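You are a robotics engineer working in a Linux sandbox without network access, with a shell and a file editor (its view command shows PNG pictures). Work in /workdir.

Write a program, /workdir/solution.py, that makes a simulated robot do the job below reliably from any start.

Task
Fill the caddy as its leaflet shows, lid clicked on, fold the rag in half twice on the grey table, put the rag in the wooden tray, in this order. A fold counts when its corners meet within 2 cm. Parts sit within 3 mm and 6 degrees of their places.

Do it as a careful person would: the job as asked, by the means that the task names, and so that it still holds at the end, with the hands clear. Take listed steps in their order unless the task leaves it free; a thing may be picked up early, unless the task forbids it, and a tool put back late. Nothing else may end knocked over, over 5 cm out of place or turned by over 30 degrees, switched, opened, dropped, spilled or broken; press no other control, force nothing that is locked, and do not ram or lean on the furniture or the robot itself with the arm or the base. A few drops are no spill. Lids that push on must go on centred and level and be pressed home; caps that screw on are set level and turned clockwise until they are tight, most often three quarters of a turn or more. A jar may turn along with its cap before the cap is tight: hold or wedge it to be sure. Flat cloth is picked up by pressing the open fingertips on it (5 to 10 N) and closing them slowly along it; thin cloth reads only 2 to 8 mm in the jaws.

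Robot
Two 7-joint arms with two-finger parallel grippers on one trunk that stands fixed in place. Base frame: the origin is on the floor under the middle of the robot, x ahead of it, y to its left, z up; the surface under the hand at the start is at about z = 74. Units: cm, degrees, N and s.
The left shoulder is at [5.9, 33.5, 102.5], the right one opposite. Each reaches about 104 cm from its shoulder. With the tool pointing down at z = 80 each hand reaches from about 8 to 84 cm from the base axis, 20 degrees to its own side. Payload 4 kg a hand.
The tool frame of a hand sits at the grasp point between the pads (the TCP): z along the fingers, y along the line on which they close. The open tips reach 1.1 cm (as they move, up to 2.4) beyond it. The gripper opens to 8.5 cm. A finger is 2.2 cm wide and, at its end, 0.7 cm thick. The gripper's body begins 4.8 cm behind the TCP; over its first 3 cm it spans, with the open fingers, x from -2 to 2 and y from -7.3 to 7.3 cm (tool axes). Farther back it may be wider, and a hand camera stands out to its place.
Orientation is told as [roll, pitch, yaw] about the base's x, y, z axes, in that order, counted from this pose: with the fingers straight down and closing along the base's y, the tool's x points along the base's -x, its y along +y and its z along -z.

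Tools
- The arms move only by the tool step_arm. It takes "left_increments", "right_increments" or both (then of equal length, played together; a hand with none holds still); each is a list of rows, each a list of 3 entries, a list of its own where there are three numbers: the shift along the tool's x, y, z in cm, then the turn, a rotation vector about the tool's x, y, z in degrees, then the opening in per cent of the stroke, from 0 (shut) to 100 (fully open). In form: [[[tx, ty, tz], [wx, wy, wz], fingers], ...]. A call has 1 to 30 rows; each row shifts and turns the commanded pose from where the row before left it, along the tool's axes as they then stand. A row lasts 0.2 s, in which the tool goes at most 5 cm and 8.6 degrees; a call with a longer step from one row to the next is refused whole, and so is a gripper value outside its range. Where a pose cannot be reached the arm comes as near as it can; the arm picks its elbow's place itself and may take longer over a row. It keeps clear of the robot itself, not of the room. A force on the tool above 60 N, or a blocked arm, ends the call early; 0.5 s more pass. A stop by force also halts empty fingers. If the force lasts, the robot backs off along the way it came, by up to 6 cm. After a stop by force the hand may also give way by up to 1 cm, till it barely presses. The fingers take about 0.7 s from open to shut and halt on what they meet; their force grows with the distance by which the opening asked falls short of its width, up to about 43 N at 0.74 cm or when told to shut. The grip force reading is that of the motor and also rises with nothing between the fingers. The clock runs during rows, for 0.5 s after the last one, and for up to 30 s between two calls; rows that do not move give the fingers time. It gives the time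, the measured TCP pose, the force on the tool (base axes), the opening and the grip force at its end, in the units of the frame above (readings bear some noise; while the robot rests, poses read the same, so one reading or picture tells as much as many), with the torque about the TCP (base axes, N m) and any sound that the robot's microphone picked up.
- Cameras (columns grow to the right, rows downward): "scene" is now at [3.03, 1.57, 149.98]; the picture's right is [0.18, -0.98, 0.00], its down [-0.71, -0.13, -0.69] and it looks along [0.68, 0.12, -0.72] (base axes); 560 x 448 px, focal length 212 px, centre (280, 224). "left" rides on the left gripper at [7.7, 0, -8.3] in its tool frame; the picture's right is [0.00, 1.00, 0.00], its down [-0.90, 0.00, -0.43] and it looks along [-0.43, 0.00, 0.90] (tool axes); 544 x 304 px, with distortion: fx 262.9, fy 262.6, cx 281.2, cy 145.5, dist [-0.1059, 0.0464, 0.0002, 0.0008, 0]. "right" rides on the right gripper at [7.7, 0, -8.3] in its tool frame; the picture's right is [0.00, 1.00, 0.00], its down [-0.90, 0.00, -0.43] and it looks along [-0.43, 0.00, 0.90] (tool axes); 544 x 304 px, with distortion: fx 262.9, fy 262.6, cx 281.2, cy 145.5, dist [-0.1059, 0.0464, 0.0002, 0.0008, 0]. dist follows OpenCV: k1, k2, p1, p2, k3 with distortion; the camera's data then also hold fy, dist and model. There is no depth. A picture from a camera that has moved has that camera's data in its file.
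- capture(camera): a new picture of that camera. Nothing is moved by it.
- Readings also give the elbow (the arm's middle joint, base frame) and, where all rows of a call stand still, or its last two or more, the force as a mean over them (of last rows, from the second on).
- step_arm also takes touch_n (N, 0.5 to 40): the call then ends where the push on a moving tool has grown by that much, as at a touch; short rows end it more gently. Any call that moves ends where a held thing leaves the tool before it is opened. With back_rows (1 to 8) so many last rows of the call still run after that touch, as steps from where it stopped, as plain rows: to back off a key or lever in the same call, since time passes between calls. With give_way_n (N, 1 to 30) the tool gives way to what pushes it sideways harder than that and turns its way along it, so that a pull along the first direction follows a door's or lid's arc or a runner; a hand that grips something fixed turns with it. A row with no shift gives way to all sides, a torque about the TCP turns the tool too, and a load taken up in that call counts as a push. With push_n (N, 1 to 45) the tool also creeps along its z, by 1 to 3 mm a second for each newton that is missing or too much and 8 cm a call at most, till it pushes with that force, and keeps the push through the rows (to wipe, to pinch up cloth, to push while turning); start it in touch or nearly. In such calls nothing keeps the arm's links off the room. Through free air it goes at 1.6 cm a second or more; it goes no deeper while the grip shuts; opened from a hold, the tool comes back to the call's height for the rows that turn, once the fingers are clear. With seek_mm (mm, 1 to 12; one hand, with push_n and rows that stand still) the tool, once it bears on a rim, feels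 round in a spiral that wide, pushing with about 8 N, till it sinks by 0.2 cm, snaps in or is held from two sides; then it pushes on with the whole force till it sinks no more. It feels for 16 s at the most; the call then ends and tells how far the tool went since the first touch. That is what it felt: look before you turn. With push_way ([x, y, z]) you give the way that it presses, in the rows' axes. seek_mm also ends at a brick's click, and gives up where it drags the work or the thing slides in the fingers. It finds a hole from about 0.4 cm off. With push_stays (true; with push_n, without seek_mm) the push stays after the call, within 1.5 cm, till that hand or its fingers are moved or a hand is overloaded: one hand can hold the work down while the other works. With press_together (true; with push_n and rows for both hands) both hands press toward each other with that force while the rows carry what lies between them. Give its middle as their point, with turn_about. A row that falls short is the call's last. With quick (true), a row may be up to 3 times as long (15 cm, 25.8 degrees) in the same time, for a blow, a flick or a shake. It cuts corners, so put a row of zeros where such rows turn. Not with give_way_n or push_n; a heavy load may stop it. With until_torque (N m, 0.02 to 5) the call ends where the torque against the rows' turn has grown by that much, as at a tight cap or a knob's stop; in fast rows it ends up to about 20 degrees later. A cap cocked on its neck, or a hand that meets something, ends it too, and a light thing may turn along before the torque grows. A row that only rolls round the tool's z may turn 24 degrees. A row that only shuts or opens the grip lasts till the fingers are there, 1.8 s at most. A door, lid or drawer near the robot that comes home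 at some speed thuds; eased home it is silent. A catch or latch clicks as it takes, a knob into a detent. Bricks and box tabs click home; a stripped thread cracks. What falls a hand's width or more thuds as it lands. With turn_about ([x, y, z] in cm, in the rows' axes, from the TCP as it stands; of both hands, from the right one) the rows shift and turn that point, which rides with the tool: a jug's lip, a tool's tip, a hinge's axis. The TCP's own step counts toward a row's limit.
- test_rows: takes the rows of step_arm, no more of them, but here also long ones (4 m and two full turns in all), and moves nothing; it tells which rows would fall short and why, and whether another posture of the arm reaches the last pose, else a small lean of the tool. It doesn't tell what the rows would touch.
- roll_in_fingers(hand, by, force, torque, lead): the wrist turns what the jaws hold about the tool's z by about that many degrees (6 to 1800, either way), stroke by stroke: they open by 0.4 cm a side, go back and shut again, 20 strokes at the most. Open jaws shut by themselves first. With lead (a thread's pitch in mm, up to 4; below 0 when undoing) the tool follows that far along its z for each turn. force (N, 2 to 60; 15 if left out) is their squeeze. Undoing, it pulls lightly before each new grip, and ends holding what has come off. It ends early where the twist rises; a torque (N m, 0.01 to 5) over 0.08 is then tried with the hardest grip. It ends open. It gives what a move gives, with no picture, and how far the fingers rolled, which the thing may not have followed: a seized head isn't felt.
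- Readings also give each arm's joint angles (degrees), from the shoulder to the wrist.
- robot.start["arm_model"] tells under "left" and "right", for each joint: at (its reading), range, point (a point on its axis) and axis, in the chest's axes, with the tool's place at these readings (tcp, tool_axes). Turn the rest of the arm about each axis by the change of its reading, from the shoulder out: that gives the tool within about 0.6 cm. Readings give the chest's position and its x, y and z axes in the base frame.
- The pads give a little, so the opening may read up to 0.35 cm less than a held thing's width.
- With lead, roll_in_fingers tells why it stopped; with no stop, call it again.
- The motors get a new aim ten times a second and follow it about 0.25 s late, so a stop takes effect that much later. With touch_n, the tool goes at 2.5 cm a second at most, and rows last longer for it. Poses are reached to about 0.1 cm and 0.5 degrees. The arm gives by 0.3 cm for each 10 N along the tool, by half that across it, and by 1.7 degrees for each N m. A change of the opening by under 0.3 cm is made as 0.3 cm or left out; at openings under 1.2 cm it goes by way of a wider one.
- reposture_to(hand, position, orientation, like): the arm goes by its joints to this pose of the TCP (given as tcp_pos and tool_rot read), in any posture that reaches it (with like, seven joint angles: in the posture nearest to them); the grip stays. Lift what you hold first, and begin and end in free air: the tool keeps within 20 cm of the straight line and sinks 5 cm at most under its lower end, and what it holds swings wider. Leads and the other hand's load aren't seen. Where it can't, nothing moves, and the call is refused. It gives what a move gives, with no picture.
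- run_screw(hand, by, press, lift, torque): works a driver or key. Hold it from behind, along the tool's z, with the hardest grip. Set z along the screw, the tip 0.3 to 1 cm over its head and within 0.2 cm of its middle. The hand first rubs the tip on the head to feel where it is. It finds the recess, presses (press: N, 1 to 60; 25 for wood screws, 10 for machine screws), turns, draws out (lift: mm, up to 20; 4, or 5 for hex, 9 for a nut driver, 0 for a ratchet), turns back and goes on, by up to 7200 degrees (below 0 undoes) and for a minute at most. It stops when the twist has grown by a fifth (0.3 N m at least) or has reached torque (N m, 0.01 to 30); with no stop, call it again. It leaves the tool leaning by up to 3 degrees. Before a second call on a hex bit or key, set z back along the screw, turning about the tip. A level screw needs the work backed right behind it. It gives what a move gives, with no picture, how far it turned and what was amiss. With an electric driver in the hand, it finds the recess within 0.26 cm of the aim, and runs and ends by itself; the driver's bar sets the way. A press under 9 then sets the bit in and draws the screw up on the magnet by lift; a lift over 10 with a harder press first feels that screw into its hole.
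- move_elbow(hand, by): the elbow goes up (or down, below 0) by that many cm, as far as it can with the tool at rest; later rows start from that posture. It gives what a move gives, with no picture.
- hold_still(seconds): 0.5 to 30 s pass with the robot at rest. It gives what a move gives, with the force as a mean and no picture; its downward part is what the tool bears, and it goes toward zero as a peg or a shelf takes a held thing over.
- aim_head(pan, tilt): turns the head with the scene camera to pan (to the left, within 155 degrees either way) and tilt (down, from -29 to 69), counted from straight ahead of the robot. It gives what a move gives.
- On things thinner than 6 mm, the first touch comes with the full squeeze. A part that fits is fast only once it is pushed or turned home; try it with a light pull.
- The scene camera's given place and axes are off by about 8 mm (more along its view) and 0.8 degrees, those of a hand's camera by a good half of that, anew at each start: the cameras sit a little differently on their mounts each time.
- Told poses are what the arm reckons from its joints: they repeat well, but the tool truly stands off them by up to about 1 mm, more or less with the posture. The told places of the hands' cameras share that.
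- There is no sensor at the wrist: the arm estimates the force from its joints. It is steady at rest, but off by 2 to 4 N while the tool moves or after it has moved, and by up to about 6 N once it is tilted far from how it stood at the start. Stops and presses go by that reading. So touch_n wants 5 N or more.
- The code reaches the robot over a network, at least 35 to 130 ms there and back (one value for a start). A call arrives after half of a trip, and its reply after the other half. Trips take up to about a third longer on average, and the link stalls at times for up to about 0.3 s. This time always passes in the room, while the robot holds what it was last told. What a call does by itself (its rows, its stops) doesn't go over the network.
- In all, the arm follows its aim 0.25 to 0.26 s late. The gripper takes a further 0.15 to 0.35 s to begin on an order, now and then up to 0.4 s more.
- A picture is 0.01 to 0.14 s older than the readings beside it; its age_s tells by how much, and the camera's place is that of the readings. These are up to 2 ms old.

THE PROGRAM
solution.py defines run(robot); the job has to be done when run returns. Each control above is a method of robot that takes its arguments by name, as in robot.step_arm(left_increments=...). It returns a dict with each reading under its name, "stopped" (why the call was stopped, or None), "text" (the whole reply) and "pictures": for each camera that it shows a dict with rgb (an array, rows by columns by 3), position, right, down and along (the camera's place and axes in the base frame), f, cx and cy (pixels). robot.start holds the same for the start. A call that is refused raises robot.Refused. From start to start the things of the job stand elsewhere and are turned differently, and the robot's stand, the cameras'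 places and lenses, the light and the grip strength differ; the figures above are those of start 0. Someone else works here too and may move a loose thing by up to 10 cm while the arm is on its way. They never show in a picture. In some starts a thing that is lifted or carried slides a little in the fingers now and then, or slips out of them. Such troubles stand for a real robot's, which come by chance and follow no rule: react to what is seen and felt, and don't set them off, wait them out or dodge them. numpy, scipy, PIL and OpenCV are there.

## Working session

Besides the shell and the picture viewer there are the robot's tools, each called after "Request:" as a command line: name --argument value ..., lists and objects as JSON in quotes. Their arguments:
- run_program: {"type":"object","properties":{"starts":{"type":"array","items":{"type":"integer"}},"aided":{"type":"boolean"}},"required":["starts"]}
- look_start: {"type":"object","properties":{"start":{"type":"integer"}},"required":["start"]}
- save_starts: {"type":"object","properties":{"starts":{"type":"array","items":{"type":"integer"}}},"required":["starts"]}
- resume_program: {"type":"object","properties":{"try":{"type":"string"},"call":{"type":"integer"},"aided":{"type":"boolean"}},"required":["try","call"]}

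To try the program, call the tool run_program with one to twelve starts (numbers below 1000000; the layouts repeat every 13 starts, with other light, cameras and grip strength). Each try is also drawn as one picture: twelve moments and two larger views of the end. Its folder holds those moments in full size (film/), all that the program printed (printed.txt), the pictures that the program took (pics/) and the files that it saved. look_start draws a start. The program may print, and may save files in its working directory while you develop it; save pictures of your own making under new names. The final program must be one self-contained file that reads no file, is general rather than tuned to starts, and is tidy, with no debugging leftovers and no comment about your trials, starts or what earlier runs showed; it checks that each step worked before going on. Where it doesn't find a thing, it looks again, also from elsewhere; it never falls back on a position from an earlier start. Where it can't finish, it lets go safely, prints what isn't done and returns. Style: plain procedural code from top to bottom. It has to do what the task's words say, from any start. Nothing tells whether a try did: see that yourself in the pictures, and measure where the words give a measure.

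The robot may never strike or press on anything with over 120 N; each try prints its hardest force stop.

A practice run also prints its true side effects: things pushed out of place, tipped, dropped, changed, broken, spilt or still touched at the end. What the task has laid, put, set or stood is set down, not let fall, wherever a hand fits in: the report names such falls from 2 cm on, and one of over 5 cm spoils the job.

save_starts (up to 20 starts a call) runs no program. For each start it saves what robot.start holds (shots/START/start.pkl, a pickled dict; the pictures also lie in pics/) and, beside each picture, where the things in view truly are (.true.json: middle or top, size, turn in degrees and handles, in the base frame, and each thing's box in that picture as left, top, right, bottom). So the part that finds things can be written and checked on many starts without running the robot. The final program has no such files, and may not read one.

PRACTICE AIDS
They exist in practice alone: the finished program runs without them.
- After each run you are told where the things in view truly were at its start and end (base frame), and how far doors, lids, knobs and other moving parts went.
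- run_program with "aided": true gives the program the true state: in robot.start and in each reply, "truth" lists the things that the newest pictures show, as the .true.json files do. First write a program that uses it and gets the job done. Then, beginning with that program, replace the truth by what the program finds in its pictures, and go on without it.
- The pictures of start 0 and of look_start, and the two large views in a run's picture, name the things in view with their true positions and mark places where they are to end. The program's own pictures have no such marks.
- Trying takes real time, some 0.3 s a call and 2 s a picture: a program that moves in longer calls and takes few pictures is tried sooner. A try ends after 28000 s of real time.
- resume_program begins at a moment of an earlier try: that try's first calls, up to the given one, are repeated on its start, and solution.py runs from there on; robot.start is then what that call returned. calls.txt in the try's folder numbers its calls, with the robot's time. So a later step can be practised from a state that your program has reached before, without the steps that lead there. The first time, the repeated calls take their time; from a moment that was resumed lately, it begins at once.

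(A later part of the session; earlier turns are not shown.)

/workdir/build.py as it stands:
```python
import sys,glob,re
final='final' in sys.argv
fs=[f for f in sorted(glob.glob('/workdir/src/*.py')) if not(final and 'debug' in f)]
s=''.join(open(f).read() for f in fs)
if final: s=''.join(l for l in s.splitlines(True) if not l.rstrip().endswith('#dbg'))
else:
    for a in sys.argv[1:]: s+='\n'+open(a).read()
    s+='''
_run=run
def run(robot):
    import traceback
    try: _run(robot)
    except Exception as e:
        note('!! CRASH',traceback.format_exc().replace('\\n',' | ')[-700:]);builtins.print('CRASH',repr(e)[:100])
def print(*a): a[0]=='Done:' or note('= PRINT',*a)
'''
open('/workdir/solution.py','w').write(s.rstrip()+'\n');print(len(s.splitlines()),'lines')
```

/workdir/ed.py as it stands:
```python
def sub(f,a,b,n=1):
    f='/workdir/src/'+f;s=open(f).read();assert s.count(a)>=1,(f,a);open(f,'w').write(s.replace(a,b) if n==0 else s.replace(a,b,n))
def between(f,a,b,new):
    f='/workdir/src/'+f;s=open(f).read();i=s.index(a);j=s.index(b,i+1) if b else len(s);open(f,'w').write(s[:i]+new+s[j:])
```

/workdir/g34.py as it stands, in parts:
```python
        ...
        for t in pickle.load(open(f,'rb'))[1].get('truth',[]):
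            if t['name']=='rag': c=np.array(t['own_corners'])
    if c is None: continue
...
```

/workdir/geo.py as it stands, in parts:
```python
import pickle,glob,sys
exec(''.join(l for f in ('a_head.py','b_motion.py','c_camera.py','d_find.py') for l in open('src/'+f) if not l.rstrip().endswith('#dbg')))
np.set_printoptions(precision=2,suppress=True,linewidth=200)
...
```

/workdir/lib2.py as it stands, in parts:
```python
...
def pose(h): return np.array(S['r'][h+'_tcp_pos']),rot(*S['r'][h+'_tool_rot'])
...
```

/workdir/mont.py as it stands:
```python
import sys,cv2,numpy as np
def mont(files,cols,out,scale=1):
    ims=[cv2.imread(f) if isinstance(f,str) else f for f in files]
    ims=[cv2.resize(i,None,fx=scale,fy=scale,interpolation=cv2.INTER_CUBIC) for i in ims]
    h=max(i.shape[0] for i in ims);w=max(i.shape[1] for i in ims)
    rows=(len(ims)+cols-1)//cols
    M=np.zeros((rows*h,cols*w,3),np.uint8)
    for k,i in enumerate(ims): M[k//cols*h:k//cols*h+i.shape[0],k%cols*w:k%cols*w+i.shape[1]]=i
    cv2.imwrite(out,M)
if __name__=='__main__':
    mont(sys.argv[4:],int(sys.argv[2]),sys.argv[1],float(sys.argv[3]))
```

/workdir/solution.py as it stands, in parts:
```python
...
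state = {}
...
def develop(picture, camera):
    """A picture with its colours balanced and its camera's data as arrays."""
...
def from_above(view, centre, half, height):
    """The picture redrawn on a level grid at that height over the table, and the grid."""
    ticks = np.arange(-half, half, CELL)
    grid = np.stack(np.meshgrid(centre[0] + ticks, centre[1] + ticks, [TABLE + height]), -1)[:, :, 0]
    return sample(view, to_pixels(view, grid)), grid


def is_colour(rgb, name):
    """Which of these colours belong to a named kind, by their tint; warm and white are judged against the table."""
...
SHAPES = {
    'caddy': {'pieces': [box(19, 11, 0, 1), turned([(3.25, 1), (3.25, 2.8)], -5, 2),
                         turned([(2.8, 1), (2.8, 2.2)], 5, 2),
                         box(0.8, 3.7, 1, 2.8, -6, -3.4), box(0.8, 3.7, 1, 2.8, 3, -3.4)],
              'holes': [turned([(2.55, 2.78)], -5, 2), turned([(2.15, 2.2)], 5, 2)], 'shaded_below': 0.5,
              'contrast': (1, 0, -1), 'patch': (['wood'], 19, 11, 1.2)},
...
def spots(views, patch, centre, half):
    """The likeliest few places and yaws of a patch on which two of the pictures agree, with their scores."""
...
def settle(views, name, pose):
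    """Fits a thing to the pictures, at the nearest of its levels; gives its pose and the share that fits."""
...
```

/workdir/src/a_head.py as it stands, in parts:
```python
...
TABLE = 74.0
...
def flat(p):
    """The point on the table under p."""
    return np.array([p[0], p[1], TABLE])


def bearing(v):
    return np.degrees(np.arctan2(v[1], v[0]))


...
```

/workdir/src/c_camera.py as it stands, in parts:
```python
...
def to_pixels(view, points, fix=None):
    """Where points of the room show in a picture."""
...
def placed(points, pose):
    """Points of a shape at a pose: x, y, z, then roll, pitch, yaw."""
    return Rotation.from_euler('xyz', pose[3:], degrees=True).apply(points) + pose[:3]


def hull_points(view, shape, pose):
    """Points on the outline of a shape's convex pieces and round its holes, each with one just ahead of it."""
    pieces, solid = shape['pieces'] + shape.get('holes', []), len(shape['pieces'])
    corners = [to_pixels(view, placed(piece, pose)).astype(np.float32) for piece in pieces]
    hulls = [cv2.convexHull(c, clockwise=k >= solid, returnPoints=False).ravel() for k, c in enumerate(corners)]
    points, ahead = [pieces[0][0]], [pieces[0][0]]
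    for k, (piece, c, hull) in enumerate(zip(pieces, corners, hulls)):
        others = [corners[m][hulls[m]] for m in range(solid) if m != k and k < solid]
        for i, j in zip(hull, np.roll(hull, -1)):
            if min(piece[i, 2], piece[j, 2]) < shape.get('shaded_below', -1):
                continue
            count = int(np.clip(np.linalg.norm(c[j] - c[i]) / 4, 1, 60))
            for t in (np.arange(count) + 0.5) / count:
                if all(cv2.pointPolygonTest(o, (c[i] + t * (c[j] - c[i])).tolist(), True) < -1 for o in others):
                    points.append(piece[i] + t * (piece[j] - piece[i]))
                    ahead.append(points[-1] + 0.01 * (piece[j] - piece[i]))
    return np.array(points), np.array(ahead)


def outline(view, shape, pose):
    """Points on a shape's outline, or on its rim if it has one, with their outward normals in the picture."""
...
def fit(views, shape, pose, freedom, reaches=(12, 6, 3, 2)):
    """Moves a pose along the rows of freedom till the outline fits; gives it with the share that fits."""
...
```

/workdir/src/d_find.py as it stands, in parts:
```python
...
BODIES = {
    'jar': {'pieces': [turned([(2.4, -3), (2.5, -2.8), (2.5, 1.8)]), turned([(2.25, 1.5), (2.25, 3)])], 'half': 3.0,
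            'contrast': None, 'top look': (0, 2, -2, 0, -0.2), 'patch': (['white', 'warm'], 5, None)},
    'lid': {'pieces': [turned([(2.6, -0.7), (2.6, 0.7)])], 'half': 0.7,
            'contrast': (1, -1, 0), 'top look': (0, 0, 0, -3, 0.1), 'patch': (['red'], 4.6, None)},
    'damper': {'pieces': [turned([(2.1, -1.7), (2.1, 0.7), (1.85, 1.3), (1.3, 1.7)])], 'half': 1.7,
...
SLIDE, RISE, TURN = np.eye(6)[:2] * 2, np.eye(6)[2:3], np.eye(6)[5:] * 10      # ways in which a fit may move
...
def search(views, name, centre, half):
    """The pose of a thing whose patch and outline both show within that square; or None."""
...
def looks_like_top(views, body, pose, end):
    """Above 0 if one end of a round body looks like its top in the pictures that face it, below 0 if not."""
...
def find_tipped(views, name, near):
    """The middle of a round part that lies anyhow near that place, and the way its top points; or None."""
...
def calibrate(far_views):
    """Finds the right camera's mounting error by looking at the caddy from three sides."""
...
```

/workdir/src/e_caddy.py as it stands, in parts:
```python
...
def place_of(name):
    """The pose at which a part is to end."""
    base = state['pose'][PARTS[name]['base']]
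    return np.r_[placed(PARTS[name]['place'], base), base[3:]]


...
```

```bash
cd /workdir && grep -l 'jar is not where' runs/*/log.txt | tail -12; for d in $(grep -l 'jar is not where' runs/*/log.txt | tail -3); do grep -E '= fit [0-9]+ (jar|caddy|lid|damper|brush)|PRINT|calib' $d | head -16; ls $(dirname $d) | grep snap | head -14 | tr '\n' ' '; echo; done; grep -h 'jar search' runs/04[4-9]*/log.txt runs/05*/log.txt | cut -c1-70 | head -90
```

```text
runs/035_start55/log.txt
runs/036_start61/log.txt
runs/038_start73/log.txt
runs/043_start99/log.txt
runs/049_start215/log.txt
runs/049_start217/log.txt
= fit 3 caddy search 0.89 err [0.6  0.38 0.  ] -0.0
  picture 4 calibrate
  picture 5 calibrate
  picture 6 calibrate
= calib [ 0.08 -0.1  -0.32  0.62  0.38  0.31] [0.94 0.99 0.99 0.98 0.96]
= fit 6 caddy calib 0.00 err [-0.1   0.06  0.  ] -0.3
= fit 6 lid search 0.83 err [-0.04 -0.06  0.  ] -16.0
= fit 6 damper search 0.94 err [-0.07  0.04  0.  ] 50.0
= fit 6 brush search 0.80 err [ 0.07 -0.04 -0.05] 0.4
= fit 8 jar search 0.46 err [ 2.38 -3.45  1.  ] -106.0
= fit 9 jar label 0.20 err [-2.35  2.87  1.  ] -106.0
= PRINT Trying again: the jar is not where it was seen
= fit 10 caddy  0.99 err [-0.09 -0.12  0.  ] -0.4
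= fit 13 jar search 0.82 err [-0.1   0.06  0.  ] -106.0
= fit 14 jar label 0.98 err [-0.05  0.05  0.  ] -106.0
= fit 15 jar label 0.98 err [ 0.11 -0.    0.  ] -106.0
snap_01_find_rag_roughly.pkl snap_02_lookout_pictures.pkl snap_03_lookout_pictures.pkl snap_04_calibrate.pkl snap_05_calibrate.pkl snap_06_calibrate.pkl snap_07_lookout_pictures.pkl snap_08_lookout_pictures.pkl snap_09_read_label.pkl snap_10_find_caddy_again.pkl snap_11_recover.pkl snap_12_recover.pkl snap_13_recover.pkl snap_14_read_label.pkl 
= fit 3 caddy search 0.84 err [ 0.09 -0.24  0.  ] -0.1
  picture 4 calibrate
  picture 5 calibrate
  picture 6 calibrate
= calib [ 0.09 -0.09  0.03  0.19 -0.19  0.11] [0.99 0.99 0.98 0.99 0.99]
= fit 6 caddy calib 0.00 err [ 0.03 -0.03  0.  ] 0.1
= fit 6 lid search 0.77 err [ 0.18 -0.13  0.  ] 97.0
= fit 6 damper search 0.74 err [ 0.03 -0.1   0.  ] -82.0
= fit 6 brush search 0.81 err [ 0.12 -0.04 -0.05] 0.2
= fit 8 jar search 0.40 err [ 2.49 -2.34  1.  ] 102.0
= fit 9 jar label 0.20 err [-1.73  3.44  1.  ] 102.0
= PRINT Trying again: the jar is not where it was seen
= fit 10 caddy  0.99 err [ 0.04 -0.02  0.  ] 0.0
= fit 13 jar search 0.67 err [ 0.1  -0.05  0.  ] 102.0
= fit 14 jar label 0.90 err [0.02 0.02 0.  ] 102.0
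= fit 15 jar label 0.65 err [ 0.02 -0.08  0.  ] 102.0
snap_01_find_rag_roughly.pkl snap_02_lookout_pictures.pkl snap_03_lookout_pictures.pkl snap_04_calibrate.pkl snap_05_calibrate.pkl snap_06_calibrate.pkl snap_07_lookout_pictures.pkl snap_08_lookout_pictures.pkl snap_09_read_label.pkl snap_10_find_caddy_again.pkl snap_11_recover.pkl snap_12_recover.pkl snap_13_recover.pkl snap_14_read_label.pkl 
= fit 3 caddy search 0.63 err [ 1.4  -0.09  0.  ] 0.8
  picture 4 calibrate
  picture 5 calibrate
  picture 6 calibrate
= calib [ 0.04  0.35  1.42  0.79 -0.04 -0.35] [0.98 0.99 0.98 0.99 0.99]
= fit 6 caddy calib 0.00 err [-0.07  0.01  0.  ] 0.2
= fit 6 jar search 0.40 err [-1.67  3.1   1.  ] 108.0
= fit 6 lid search 0.83 err [ 0.1  -0.13  0.  ] 42.0
= fit 6 damper search 0.91 err [-0.03 -0.02  0.  ] 170.0
= fit 6 brush search 0.81 err [ 0.11  0.03 -0.05] -0.6
= fit 7 jar label 0.08 err [-1.7   3.52  1.  ] 108.0
= PRINT Trying again: the jar is not where it was seen
= fit 8 caddy  0.99 err [-0.02 -0.1   0.  ] 0.3
= fit 11 jar search 0.83 err [-0.05  0.09  0.  ] 108.0
= fit 12 jar label 0.98 err [0.01 0.07 0.  ] 108.0
= fit 13 jar label 0.98 err [ 0.08 -0.06  0.  ] 108.0
snap_01_find_rag_roughly.pkl snap_02_lookout_pictures.pkl snap_03_lookout_pictures.pkl snap_04_calibrate.pkl snap_05_calibrate.pkl snap_06_calibrate.pkl snap_07_read_label.pkl snap_08_find_caddy_again.pkl snap_09_recover.pkl snap_10_recover.pkl snap_11_recover.pkl snap_12_read_label.pkl snap_13_read_label.pkl snap_14_hover_over.pkl 
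= fit 6 jar search 0.66 err [ 0.13 -0.05  0.  ] -64.0
= fit 6 jar search 0.92 err [ 0.22 -0.13  0.  ] -64.0
= fit 6 jar search 0.71 err [ 0.17 -0.22  0.  ] -64.0
= fit 6 jar search 0.65 err [ 0.23 -0.03  0.  ] -3.0
= fit 16 jar search 0.97 err [ 0.07 -0.02  0.  ] 112.0
= fit 27 jar search 0.95 err [ 0.08 -0.07  0.  ] -94.0
= fit 6 jar search 0.65 err [-0.01 -0.02  0.  ] -37.0
= fit 6 jar search 0.84 err [-0.02 -0.09  0.  ] -69.0
= fit 6 jar search 0.95 err [0.03 0.   0.  ] -166.0
= fit 6 jar search 0.63 err [ 0.08 -0.12  0.  ] 65.0
= fit 6 jar search 0.73 err [-0.05 -0.16  0.  ] -159.0
= fit 8 jar search 0.40 err [ 2.49 -2.34  1.  ] 102.0
= fit 13 jar search 0.67 err [ 0.1  -0.05  0.  ] 102.0
= fit 23 jar search 0.53 err [-0.07  0.08  0.  ] 99.0
= fit 6 jar search 0.37 err [-0.11  0.01  0.  ] -106.0
= fit 6 jar search 0.40 err [-1.67  3.1   1.  ] 108.0
= fit 11 jar search 0.83 err [-0.05  0.09  0.  ] 108.0
= fit 18 jar search 0.96 err [-0.14  0.08  0.  ] 113.0
= fit 25 jar search 0.92 err [-0.    0.06  0.  ] 113.0
= fit 6 jar search 0.63 err [-0.01 -0.    0.  ] -37.0
= fit 6 jar search 0.92 err [0.03 0.02 0.  ] -166.0
= fit 6 jar search 0.64 err [ 0.08 -0.11  0.  ] 65.0
= fit 8 jar search 0.35 err [ 2.08 -2.01  0.  ] 102.0
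= fit 6 jar search 0.39 err [-0.07  0.01  0.  ] -106.0
= fit 6 jar search 0.57 err [-0.03 -0.05  0.  ] 100.0
= fit 6 jar search 0.87 err [ 0.25 -0.16  0.  ] -64.0
= fit 8 jar search 0.37 err [ 1.71 -1.95  0.  ] 102.0
= fit 6 jar search 0.67 err [ 0.14 -0.25  0.  ] -64.0
= fit 6 jar search 0.55 err [-0.16 -0.02  0.  ] 100.0
= fit 6 jar search 0.74 err [ 0.15 -0.24  0.  ] -168.0
= fit 6 jar search 0.89 err [-0.05  0.01  0.  ] -62.0
= fit 13 jar search 0.94 err [-0.03  0.06  0.  ] -60.0
= fit 20 jar search 0.95 err [-0.08  0.05  0.  ] -54.0
= fit 6 jar search 0.73 err [ 0.17 -0.08  0.  ] -64.0
= fit 6 jar search 0.60 err [ 0.13 -0.02  0.  ] -3.0
= fit 6 jar search 0.83 err [ 0.01 -0.13  0.  ] -37.0
= fit 13 jar search 0.96 err [-0.01  0.02  0.  ] -47.0
= fit 20 jar search 0.95 err [-0.05  0.09  0.  ] -55.0
= fit 6 jar search 0.58 err [-0.06 -0.05  0.  ] -69.0
= fit 6 jar search 0.76 err [-0.07  0.09  0.  ] -166.0
= fit 6 jar search 0.67 err [ 0.08 -0.16  0.  ] 65.0
= fit 13 jar search 0.93 err [ 0.1  -0.13  0.  ] 60.0
```

```bash
cd /workdir && python3 build.py && cat > h1.py <<'E'
import sys,glob,pickle,cv2,numpy as np,os
from mont import mont
os.chdir('/tmp');G={};exec(open('/workdir/solution.py').read(),G);os.chdir('/workdir');globals().update({k:v for k,v in G.items() if not k.startswith('__')})
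G['note']=lambda *a:0;G['note_fit']=lambda *a:0
def load(d,i):
    return pickle.load(open(glob.glob(f'{d}/snap_{i:02d}_*.pkl')[0],'rb'))
def setup(d,i):
    state.update(tint={},pose=load(d,i)[1]['pose'],fix=load(d,i)[1]['fix']);develop(load(d,2)[0],'right')
def truth(d,i,name):
    for k in range(i,0,-1):
        for t in load(d,k)[1].get('truth',[]):
            if t['name']==NAMES[name]: return t
if __name__=='__main__':
  ims=[]
  for d in ['runs/043_start99','runs/049_start215','runs/049_start217']:
    setup(d,7);t=truth(d,7,'jar');c=np.array(t['centre'])
    for i in (2,3):
        v=develop(load(d,i)[0],'right');rgb,grid=from_above(v,c,12,5.6)
        m=np.dstack([is_colour(rgb,k) for k in ['white','cream','warm']])*255
        ims+=[cv2.resize(np.nan_to_num(rgb)[...,::-1].clip(0,255).astype(np.uint8),(260,260)),cv2.resize(m.astype(np.uint8),(260,260))]
    vs=[develop(load(d,i)[0],'right') for i in (2,3)]
    for r,s in spots(vs,SHAPES['jar']['patch'],np.array([56.,-28,74]),40):
        p,sh=settle(vs,'jar',r);print(d,(r[:2]-c[:2]).round(1),round(s,2),(p[:3]-c).round(1),round(sh,2))
  mont(ims,4,'v/a.png',1)
E
python3 h1.py
```

```text
1537 lines
```

View /workdir/v/a.png

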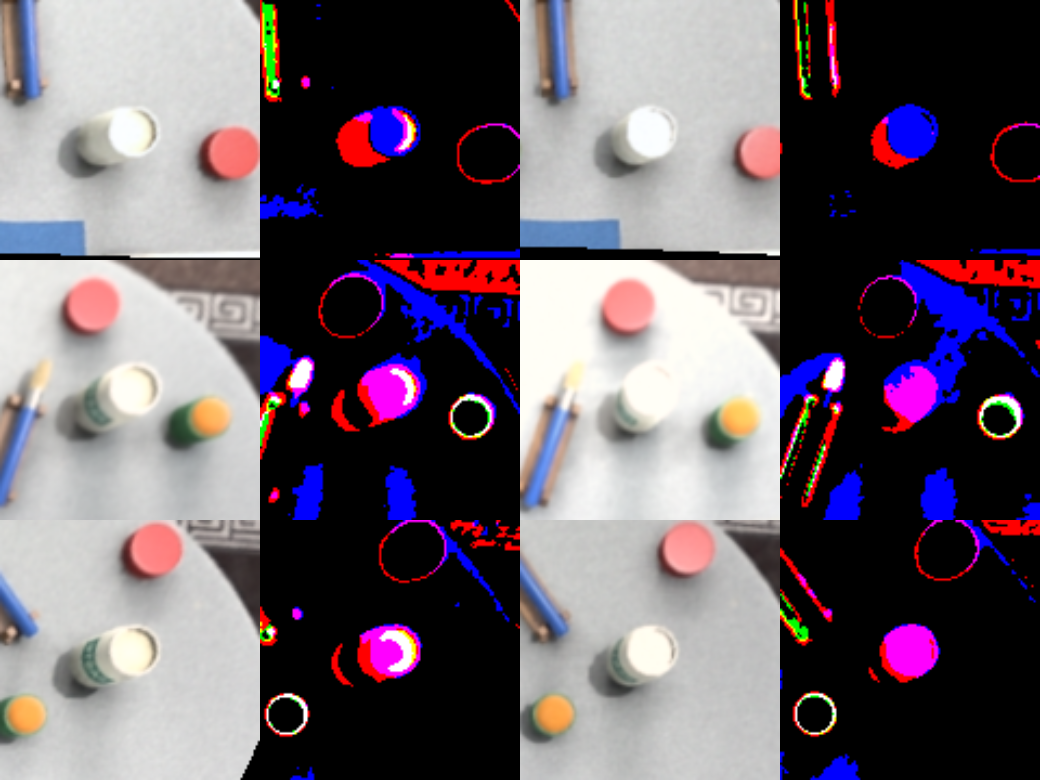

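```bash
cd /workdir && sed -i 's/^G\[.note.\]=/print=builtins.print;G["note"]=/' h1.py && python3 h1.py
```

```text
runs/043_start99 [-0.2 -0.1] 0.89 [-0.   0.1 -3. ] 0.37
runs/043_start99 [-33.2 -21.5] 0.59 [-36.6 -23.   -3. ] 0.17
runs/043_start99 [-33.2   8.7] 0.57 [-33.    9.9  -3. ] 0.11
runs/043_start99 [-33.6   1.3] 0.47 [-31.5   2.3  -3. ] 0.07
runs/043_start99 [-2.4  1.9] 0.47 [-3.5  2.1 -3. ] 0.51
runs/043_start99 [-51.8 -20.3] 0.44 [-52.5 -19.9  -3. ] 0.26
runs/049_start215 [-0.1  0.3] 0.84 [-1.3  1.2 -3. ] 0.22
runs/049_start215 [1.7 9.1] 0.57 [ 1.7  9.1 -3. ] 0.0
runs/049_start215 [-6.7  9.9] 0.56 [-8.4 10.3 -3. ] 0.16
runs/049_start215 [-17.7 -13.3] 0.56 [-19.5 -16.9  -3. ] 0.28
runs/049_start215 [-26.9 -13.3] 0.55 [-26.3 -17.   -3. ] 0.34
runs/049_start215 [ -5.1 -11.7] 0.54 [ -4.8 -15.6  -3. ] 0.19
runs/049_start217 [-0.2 -0.2] 0.87 [-2.8  1.  -3. ] 0.48
runs/049_start217 [-36.  -17.8] 0.59 [-38.4 -20.   -3. ] 0.3
runs/049_start217 [-36.  11.] 0.58 [-35.6  10.2  -3. ] 0.01
runs/049_start217 [-33. -18.] 0.56 [-34. -20.  -3.] 0.14
runs/049_start217 [-19.  -17.8] 0.53 [-20.9 -18.6  -3. ] 0.06
runs/049_start217 [  0.4 -13.6] 0.52 [  2.4 -13.7  -3. ] 0.21
```

```bash
cd /workdir && cat > h2.py <<'E'
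from h1 import *
from multiprocessing import Pool
def one(d):
  try:
    if not glob.glob(d+'/snap_06_calib*'): return
    setup(d,7);t=truth(d,6,'jar');c=np.array(t['centre'])
    vs=[develop(load(d,i)[0],'right') for i in (2,3)]
    tr=truth(d,6,'rag');mid=np.mean(tr['own_corners'],0) if tr else np.array([56,2,74.])
    o=[]
    for r,s in spots(vs,SHAPES['jar']['patch'],mid+[6,-30,0],40):
        p,sh=settle(vs,'jar',r.copy());o.append((np.linalg.norm(r[:2]-c[:2]),s,np.linalg.norm(p[:2]-c[:2]),sh,np.linalg.norm(p[:2]-r[:2])))
    return d,np.array(o)
  except Exception as e: print(d,repr(e))
ds=sorted(d for d in glob.glob('runs/0[345]*_start*') if int(d[5:8])>=34)
with Pool(8) as p: R=[r for r in p.map(one,ds) if r]
pickle.dump(R,open('/tmp/h2.pkl','wb'))
T=np.array([o[o[:,0].argmin()] for d,o in R]);F=np.array([o[o[:,0]>1.5][:,1].max() for d,o in R if (o[:,0]>1.5).any()])
print(len(R));print('true patch err',np.percentile(T[:,0],[50,90,99,100]),'score',np.percentile(T[:,1],[0,5,10,50]),'false',np.percentile(F,[50,90,95,100]))
for (d,o),t in zip(R,T):
    f=o[o[:,0]>1.5]
    if t[2]>.5 or t[1]*t[3]<.4 or t[1]<.75 or (len(f) and f[:,1].max()>.7): print(d,t.round(2),f[0].round(2) if len(f) else '')
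E
nproc; time python3 h2.py
```

```text
2
runs/039_start67 KeyError('rag')
runs/039_start70 KeyError('rag')
runs/039_start71 KeyError('rag')
runs/039_start72 KeyError('rag')
runs/043_start92 KeyError('rag')
runs/043_start93 KeyError('rag')
runs/043_start94 KeyError('rag')
runs/043_start95 KeyError('rag')
runs/051_start226 KeyError('rag')
runs/034_start55 KeyError('rag')
runs/034_start58 KeyError('rag')
runs/034_start61 KeyError('rag')
runs/034_start63 KeyError('rag')
runs/039_start76 KeyError('rag')
runs/039_start77 KeyError('rag')
runs/040_start71 KeyError('rag')
runs/040_start76 KeyError('rag')
runs/049_start208 KeyError('rag')
runs/049_start209 KeyError('rag')
runs/049_start210 KeyError('rag')
runs/038_start71 KeyError('rag')
runs/038_start72 KeyError('rag')
runs/038_start73 KeyError('rag')
runs/038_start74 KeyError('rag')
runs/041_start88 KeyError('rag')
runs/042_start45 KeyError('rag')
runs/042_start77 KeyError('rag')
runs/042_start83 KeyError('rag')
runs/044_start91 KeyError('rag')
runs/050_start88 KeyError('rag')
runs/050_start91 KeyError('rag')
runs/050_start98 KeyError('rag')
runs/051_start208 KeyError('rag')
runs/037_start58 KeyError('rag')
runs/037_start62 KeyError('rag')
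runs/038_start58 KeyError('rag')
runs/038_start63 KeyError('rag')
runs/042_start97 KeyError('rag')
runs/043_start86 KeyError('rag')
runs/043_start90 KeyError('rag')
runs/043_start91 KeyError('rag')
runs/049_start211 KeyError('rag')
runs/049_start212 KeyError('rag')
runs/049_start213 KeyError('rag')
runs/049_start214 KeyError('rag')
runs/034_start65 KeyError('rag')
runs/034_start66 KeyError('rag')
runs/034_start69 KeyError('rag')
runs/034_start70 KeyError('rag')
runs/042_start84 KeyError('rag')
runs/042_start87 KeyError('rag')
runs/042_start88 KeyError('rag')
runs/042_start89 KeyError('rag')
runs/051_start218 KeyError('rag')
runs/051_start219 KeyError('rag')
runs/051_start220 KeyError('rag')
runs/051_start221 KeyError('rag')
runs/036_start52 KeyError('rag')
runs/036_start55 KeyError('rag')
runs/036_start58 KeyError('rag')
runs/036_start61 KeyError('rag')
runs/040_start84 KeyError('rag')
runs/041_start78 KeyError('rag')
runs/041_start79 KeyError('rag')
runs/041_start81 KeyError('rag')
runs/050_start212 KeyError('rag')
runs/050_start213 KeyError('rag')
runs/050_start215 KeyError('rag')
runs/050_start216 KeyError('rag')
runs/037_start52 KeyError('rag')
runs/037_start53 KeyError('rag')
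runs/037_start55 KeyError('rag')
runs/037_start56 KeyError('rag')
runs/041_start82 KeyError('rag')
runs/041_start84 KeyError('rag')
runs/041_start85 KeyError('rag')
runs/041_start87 KeyError('rag')
runs/049_start215 KeyError('rag')
runs/049_start216 KeyError('rag')
runs/049_start217 KeyError('rag')
runs/050_start210 KeyError('rag')
runs/035_start47 KeyError('rag')
runs/035_start52 KeyError('rag')
runs/035_start55 KeyError('rag')
runs/035_start58 KeyError('rag')
runs/043_start96 KeyError('rag')
runs/043_start98 KeyError('rag')
runs/043_start99 KeyError('rag')
runs/044_start78 KeyError('rag')
runs/051_start222 KeyError('rag')
runs/051_start223 KeyError('rag')
runs/051_start224 KeyError('rag')
runs/051_start225 KeyError('rag')
0Traceback (most recent call last):
  File "/workdir/h2.py", line 18, in <module>
    print(len(R));print('true patch err',np.percentile(T[:,0],[50,90,99,100]),'score',np.percentile(T[:,1],[0,5,10,50]),'false',np.percentile(F,[50,90,95,100]))
                                                       ~^^^^^
IndexError: too many indices for array: array is 1-dimensional, but 2 were indexed

real	0m2.440s
user	0m3.670s
sys	0m0.502s
```

```bash
cd /workdir && sed -i "s/t\['name'\]==NAMES\[name\]/t['name']==NAMES.get(name,name)/" h1.py && sed -i 's/Pool(8)/Pool(2)/' h2.py && time python3 h2.py 2>&1 | tail -50
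```

```text
93
true patch err [0.33 0.49 0.57 0.6 ] score [0.73 0.79 0.85 0.93] false [0.59 0.64 0.66 0.74]
runs/034_start55 [0.21 0.73 0.13 0.96 0.23] [12.46  0.59 12.46  0.    0.  ]
runs/034_start61 [0.33 0.89 4.3  0.69 4.43] [38.77  0.62 38.51  0.11  0.49]
runs/034_start66 [0.39 0.88 0.08 0.72 0.35] [28.49  0.71 26.9   0.04  1.65]
runs/035_start55 [0.21 0.73 0.14 0.95 0.23] [34.99  0.59 34.87  0.07  0.24]
runs/036_start55 [0.21 0.73 0.11 0.98 0.23] [2.91 0.61 1.64 0.24 1.3 ]
runs/036_start61 [0.41 0.89 4.36 0.68 4.33] [38.92  0.62 38.85  0.12  0.48]
runs/037_start55 [0.21 0.73 0.12 0.98 0.24] [34.99  0.61 34.97  0.07  0.14]
runs/038_start72 [0.49 0.9  0.16 0.41 0.39] [36.39  0.63 37.58  0.08  1.18]
runs/038_start73 [0.34 0.85 0.46 0.36 0.65] [2.96 0.63 3.92 0.53 0.96]
runs/041_start85 [0.29 0.89 1.65 0.31 1.89] [38.13  0.41 38.5   0.32  1.28]
runs/041_start87 [0.33 0.91 4.52 0.58 4.66] [39.81  0.53 39.55  0.1   2.79]
runs/042_start87 [0.33 0.92 4.52 0.53 4.66] [39.37  0.47 41.65  0.07  2.82]
runs/043_start86 [0.34 0.9  0.1  0.44 0.24] [34.62  0.58 34.73  0.06  1.54]
runs/043_start98 [0.43 0.9  1.5  0.28 1.43] [37.55  0.66 40.32  0.3   2.8 ]
runs/043_start99 [0.18 0.89 0.07 0.37 0.22] [39.51  0.59 42.08  0.17  2.57]
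runs/049_start210 [0.29 0.95 0.02 0.68 0.3 ] [9.71 0.7  9.71 0.   0.  ]
runs/049_start211 [0.21 0.87 0.09 0.97 0.26] [34.99  0.74 34.9   0.43  0.27]
runs/049_start215 [0.35 0.84 1.73 0.22 1.43] [9.28 0.58 9.28 0.   0.  ]
runs/049_start216 [0.18 0.93 0.11 0.4  0.25] [34.17  0.53 37.04  0.21  2.9 ]
runs/049_start217 [0.28 0.88 3.59 0.32 3.42] [40.17  0.59 41.54  0.24  1.37]
runs/050_start215 [0.15 0.83 1.75 0.23 1.72] [9.28 0.61 9.28 0.   0.  ]
runs/050_start216 [0.18 0.93 0.07 0.42 0.22] [34.2   0.53 37.02  0.28  2.87]
runs/050_start98 [0.48 0.9  1.52 0.24 1.89] [37.55  0.64 40.74  0.28  3.66]
real	0m39.193s
user	1m6.120s
sys	0m3.037s
```

```bash
cd /workdir && cat runs/054_start107/pics/121_right.json | head -c 600; cat > h3.py <<'E'
from h1 import *
import json
d='runs/054_start107/pics/'
def pic(n):
    j=json.load(open(d+f'{n:03d}_right.json'));j['rgb']=cv2.imread(d+f'{n:03d}_right.png')[...,::-1];return develop(j,'right')
state.update(tint={},pose={},fix={'right':np.zeros(6)},middle=np.array([56,2,74.]))
far=[pic(9),pic(13)];state['pose']['caddy']=search(far,'caddy',np.array([62,-28,74.]),40)
q=[17,20,24];G['look']=lambda *a:pic(q.pop(0));print(calibrate(far),state['fix'],state['pose'])
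FREE=np.vstack([SLIDE,RISE,np.eye(6)[3:5]*15])
def lean(vs,name,pose):
    b=BODIES[name];p,s=fit(vs,b,np.r_[pose[:3]+b['half']*Z,0,0,0],FREE,(8,5,3));return p,s,np.hypot(*p[3:5])
for ns in ([101,104,108],[125,128,132],[146,150,153],[167,171,174],[188,191,195]):
    vs=[pic(n) for n in ns];near=flat(place_of('jar'));p=search(vs,'jar',near,13)
    print(ns,p,None if p is None else (settle(vs,'jar',p)[1],lean(vs,'jar',p)))
    G['note_tipped']=lambda n,f,b:print('   tipped',f,b,f and np.degrees(np.arccos(f[1][2])));find_tipped(vs,'jar',near)
for dd in sorted(glob.glob('runs/0[345]*_start*')):
    if int(dd[5:8])<38: continue
    ids=sorted(int(f.split('snap_')[1][:2]) for f in glob.glob(dd+'/snap_??_recover.pkl'))
    for i in ids[::3]:
        if i+2 not in ids: continue
        log=open(dd+'/log.txt').read();m=re.search(rf'= fit {i+2} (\w+) search',log)
        if not m or not glob.glob(dd+'/snap_02*'): continue
        name=m[1];setup(dd,i);vs=[develop(load(dd,k)[0],'right') for k in (i,i+1,i+2)];t=truth(dd,i+2,name)
        p=search(vs,name,np.array(t['centre']),13)
        if p is None: continue
        l=lean(vs,name,p);print(dd[5:],name,'true tilt',t['tilt'],'z',t['centre'][2],'share %.2f lean %.1f (%.2f)'%(settle(vs,name,p)[1],l[2],l[1]))
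E
time python3 h3.py
```

```text
{"position": [49.36, -29.85, 113.87], "right": [0.082, -0.9967, -0.0015], "down": [-0.9599, -0.0793, 0.2687], "along": [-0.268, -0.0206, -0.9632], "f": 262.9, "cx": 281.2, "cy": 145.5, "fy": 262.6, "dist": [-0.1059, 0.0464, 0.0002, 0.0008, 0], "model": "radial", "age_s": 0.03}True {'right': array([-0.79,  0.13, -1.24,  0.39,  0.31,  0.15])} {'caddy': array([ 45.8 , -30.07,  74.  ,   0.  ,   0.  , 296.84])}
[101, 104, 108] None None
   tipped (array([ 46.77, -23.37,  78.54]), array([ 0.43, -0.88, -0.19])) 1.0896830902856247 100.88777540422497
[125, 128, 132] [ 47.91 -24.22  75.     0.     0.     0.  ] (np.float64(0.5510204081632654), (array([ 47.08, -24.4 ,  78.45,  -1.32,  15.27,   0.  ]), np.float64(0.9091631603553062), np.float64(15.327659313510596)))
   tipped (array([ 47.11, -24.46,  78.46]), array([0.25, 0.07, 0.96])) 1.3620796113354818 15.211855175274684
[146, 150, 153] [ 47.96 -24.24  75.     0.     0.     0.  ] (np.float64(0.54421768707483), (array([ 47.12, -24.33,  78.41,  -0.1 ,  14.03,   0.  ]), np.float64(0.9517660524576422), np.float64(14.03462616348086)))
   tipped (array([ 47.18, -24.21,  78.4 ]), array([ 0.21, -0.07,  0.98])) 1.4100178839289956 12.66308410620473
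[167, 171, 174] [ 47.9 -24.2  75.    0.    0.    0. ] (np.float64(0.585034013605442), (array([ 47.08, -24.35,  78.43,  -0.27,  14.6 ,   0.  ]), np.float64(0.9511320097526994), np.float64(14.600668461457156)))
   tipped (array([ 47.17, -24.18,  78.4 ]), array([ 0.2 , -0.08,  0.98])) 1.3654280394031888 12.62772419800396
[188, 191, 195] [ 47.94 -24.18  75.     0.     0.     0.  ] (np.float64(0.5510204081632653), (array([ 47.04, -24.41,  78.47,  -1.82,  16.17,   0.  ]), np.float64(0.9074244751664106), np.float64(16.270966649443476)))
   tipped (array([ 47.11, -24.46,  78.43]), array([0.24, 0.07, 0.97])) 1.3599817843219473 14.362513578255683
038_start58 damper true tilt 0 z 75.7 share 0.90 lean 19.5 (0.84)
038_start63 jar true tilt 0 z 77.0 share 0.88 lean 9.6 (0.84)
038_start63 lid true tilt 0 z 74.7 share 0.90 lean 7.6 (0.91)
038_start72 damper true tilt 0 z 75.7 share 0.98 lean 9.5 (0.88)
038_start73 jar true tilt 0 z 77.0 share 0.98 lean 5.7 (0.74)
043_start86 lid true tilt 0 z 74.7 share 0.87 lean 20.5 (0.87)
043_start86 lid true tilt 0 z 74.7 share 0.88 lean 6.0 (0.89)
043_start86 lid true tilt 0 z 74.7 share 0.89 lean 5.3 (0.90)
043_start86 lid true tilt 0 z 74.7 share 0.89 lean 6.3 (0.89)
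043_start86 lid true tilt 0 z 74.7 share 0.88 lean 5.1 (0.88)
043_start86 lid true tilt 174 z 75.0 share 0.45 lean 4.2 (0.90)
043_start90 jar true tilt 0 z 77.0 share 0.90 lean 10.1 (0.89)
043_start90 jar true tilt 0 z 77.0 share 0.98 lean 11.1 (0.84)
043_start90 jar true tilt 0 z 77.0 share 0.88 lean 7.1 (0.89)
043_start91 damper true tilt 0 z 75.7 share 0.98 lean 17.2 (0.96)
043_start92 lid true tilt 0 z 74.7 share 0.87 lean 19.7 (0.86)
043_start93 lid true tilt 0 z 74.7 share 0.88 lean 21.1 (0.84)
043_start93 damper true tilt 0 z 75.7 share 0.98 lean 16.5 (0.84)
043_start99 jar true tilt 0 z 77.0 share 0.89 lean 7.7 (0.83)
043_start99 lid true tilt 0 z 74.7 share 0.92 lean 3.2 (0.93)
047_start86 lid true tilt 174 z 75.0 share 0.45 lean 0.3 (0.95)
047_start86 lid true tilt 180 z 74.7 share 0.93 lean 5.1 (0.95)
047_start86 lid true tilt 180 z 74.7 share 0.89 lean 5.7 (0.92)
047_start86 lid true tilt 180 z 74.7 share 0.92 lean 5.5 (0.93)
047_start86 lid true tilt 180 z 74.7 share 0.93 lean 5.2 (0.94)
047_start86 lid true tilt 180 z 74.7 share 0.92 lean 4.8 (0.93)
047_start86 lid true tilt 180 z 74.7 share 0.91 lean 5.5 (0.93)
047_start86 lid true tilt 180 z 74.7 share 0.93 lean 5.8 (0.94)
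048_start86 lid true tilt 174 z 75.0 share 0.47 lean 4.0 (0.95)
049_start208 lid true tilt 0 z 74.7 share 0.89 lean 5.5 (0.88)
049_start209 jar true tilt 0 z 77.0 share 0.98 lean 10.3 (0.90)
049_start209 jar true tilt 0 z 77.0 share 0.98 lean 19.6 (0.81)
049_start213 damper true tilt 0 z 75.7 share 0.98 lean 8.1 (0.93)
049_start215 jar true tilt 0 z 77.0 share 0.87 lean 11.0 (0.63)
049_start215 jar true tilt 0 z 78.0 share 0.69 lean 4.1 (0.81)
049_start217 jar true tilt 0 z 77.0 share 0.88 lean 6.1 (0.89)
049_start217 jar true tilt 0 z 77.0 share 0.81 lean 8.7 (0.92)
049_start217 jar true tilt 0 z 77.0 share 0.83 lean 6.5 (0.79)
049_start217 damper true tilt 0 z 76.7 share 0.92 lean 34.4 (0.58)
051_start220 jar true tilt 0 z 77.0 share 0.98 lean 13.0 (0.78)
051_start220 jar true tilt 0 z 77.0 share 0.84 lean 17.8 (0.76)
051_start222 lid true tilt 0 z 74.7 share 0.84 lean 20.0 (0.88)
051_start223 jar true tilt 0 z 77.0 share 0.98 lean 19.6 (0.78)
051_start223 jar true tilt 0 z 77.0 share 0.98 lean 9.3 (0.86)
051_start226 jar true tilt 0 z 77.0 share 0.94 lean 14.4 (0.88)
052_start86 lid true tilt 174 z 75.0 share 0.46 lean 4.3 (0.94)
053_start86 lid true tilt 174 z 75.0 share 0.43 lean 5.3 (0.92)
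053_start86 lid true tilt 0 z 74.7 share 0.88 lean 7.8 (0.87)
real	1m7.977s
user	1m6.388s
sys	0m0.276s
```

```bash
cd /workdir && cat > h4.py <<'E'
exec(open('h3.py').read().split('FREE=')[0])
vs=[pic(n) for n in (101,104,108)];near=flat(place_of('jar'));body=BODIES['jar'];freedom=np.vstack([SLIDE,RISE,np.eye(6)[4:]*25])
out=[]
for height in (2.7,4.3,5.5):
    sp=spots(vs,body['patch']+(height,),near,13)[:3];print(height,[(r[:2].round(1),round(s,2)) for r,s in sp])
    for rough,cf in sp[:2]:
        for tilt,yaw in [(180,0)]+[(t,y) for t in (40,90) for y in range(0,360,45)]:
            pose,share=fit(vs,body,np.r_[rough[:2],TABLE+height,0,tilt,yaw],freedom,(12,8,5,3))
            lt=sum(e*looks_like_top(vs,body,pose,e) for e in (1,-1));top=placed(Z,pose)-pose[:3]
            out.append((share+cf/2+lt,height,share,cf,lt,pose,np.degrees(np.arccos(top[2])),bearing(top)))
out.sort(key=lambda o:-o[0])
for o in out[:10]: print(np.round(o[:5],2),o[5][:3],round(o[6]),round(o[7]))
ims=[]
for v in vs:
    im=v['rgb'][...,::-1].clip(0,255).astype(np.uint8).copy();c=to_pixels(v,out[0][5][:3]).astype(int);im=cv2.resize(im,None,fx=4,fy=4,interpolation=cv2.INTER_CUBIC)
    for p in to_pixels(v,placed(outline(v,body,out[0][5])[0],out[0][5])): cv2.circle(im,tuple((p*4+1.5).astype(int)),2,(0,0,255),-1)
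    ims.append(im[max(c[1]-60,0)*4:(max(c[1]-60,0)+120)*4,(c[0]-60)*4:(c[0]+60)*4])
mont(ims,3,'v/a.png',1)
E
time python3 h4.py
```

```text
True {'right': array([-0.79,  0.13, -1.24,  0.39,  0.31,  0.15])} {'caddy': array([ 45.8 , -30.07,  74.  ,   0.  ,   0.  , 296.84])}
2.7 [(array([ 44.8, -24.8]), np.float32(0.56)), (array([ 60.4, -36.2]), np.float32(0.46)), (array([38.2, -9.6]), np.float32(0.44))]
4.3 [(array([ 44.2, -25.8]), np.float32(0.55)), (array([ 48.6, -23. ]), np.float32(0.54)), (array([ 58. , -35.6]), np.float32(0.34))]
5.5 [(array([ 48.6, -24.8]), np.float32(0.55)), (array([ 43.2, -25.8]), np.float32(0.48)), (array([ 31.2, -36.4]), np.float32(0.33))]
[1.13 2.7  0.73 0.56 0.12] [ 45.54 -24.6   75.48] 69 8
[1.13 2.7  0.73 0.56 0.12] [ 45.51 -24.64  76.18] 59 18
[1.09 4.3  0.72 0.54 0.09] [ 46.77 -23.37  78.54] 101 -64
[ 1.01  2.7   0.79  0.56 -0.06] [ 45.39 -25.63  76.99] 34 122
[1.   5.5  0.57 0.48 0.19] [ 43.16 -25.97  80.1 ] 102 -134
[ 0.99  2.7   0.78  0.56 -0.08] [ 44.88 -24.88  75.7 ] 21 -168
[0.98 5.5  0.59 0.55 0.12] [ 48.4  -25.21  80.59] 106 87
[0.98 4.3  0.65 0.54 0.06] [ 46.44 -24.55  79.28] 138 24
[0.97 4.3  0.57 0.55 0.12] [ 43.84 -26.18  78.6 ] 57 -153
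[0.96 2.7  0.68 0.56 0.  ] [ 45.62 -25.32  77.09] 101 168
real	0m15.135s
user	0m14.689s
sys	0m0.181s
```

View /workdir/v/a.png

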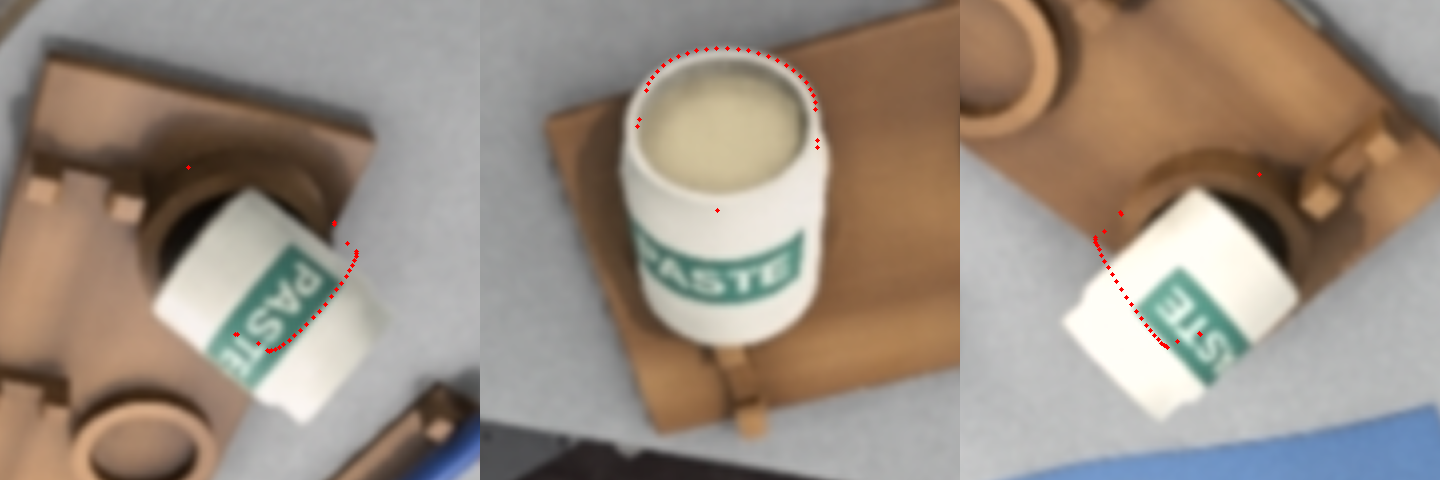

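```bash
cd /workdir && python3 - <<'E'
from ed import *
sub('c_camera.py',"shape.get('shaded_below', -1)","shape.get('shaded_below', -np.inf)")
E
python3 build.py; time python3 h4.py; grep -h '= tipped' runs/0[345]*/log.txt | wc -l
```

```text
1537 lines
True {'right': array([-0.79,  0.13, -1.24,  0.39,  0.31,  0.15])} {'caddy': array([ 45.8 , -30.07,  74.  ,   0.  ,   0.  , 296.84])}
2.7 [(array([ 44.8, -24.8]), np.float32(0.56)), (array([ 60.4, -36.2]), np.float32(0.46)), (array([38.2, -9.6]), np.float32(0.44))]
4.3 [(array([ 44.2, -25.8]), np.float32(0.55)), (array([ 48.6, -23. ]), np.float32(0.54)), (array([ 58. , -35.6]), np.float32(0.34))]
5.5 [(array([ 48.6, -24.8]), np.float32(0.55)), (array([ 43.2, -25.8]), np.float32(0.48)), (array([ 31.2, -36.4]), np.float32(0.33))]
[1.03 2.7  0.63 0.56 0.12] [ 45.24 -24.72  76.78] 59 18
[1.01 2.7  0.61 0.56 0.12] [ 45.69 -24.31  75.89] 83 124
[0.96 2.7  0.56 0.56 0.12] [ 45.31 -24.63  76.34] 65 12
[0.94 4.3  0.55 0.55 0.12] [ 43.72 -25.85  78.86] 59 -142
[0.94 4.3  0.54 0.55 0.12] [ 44.66 -25.72  79.04] 32 -107
[0.94 2.7  0.54 0.56 0.12] [ 45.28 -24.06  75.87] 65 92
[0.93 4.3  0.54 0.55 0.12] [ 43.61 -25.5   78.6 ] 63 -155
[0.93 5.5  0.49 0.48 0.2 ] [ 43.44 -25.88  78.51] 80 -152
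[0.92 2.7  0.57 0.56 0.06] [ 45.92 -24.51  76.76] 148 23
[0.91 2.7  0.51 0.56 0.12] [ 45.25 -24.83  76.13] 70 8
66
real	0m18.555s
user	0m18.341s
sys	0m0.167s
```

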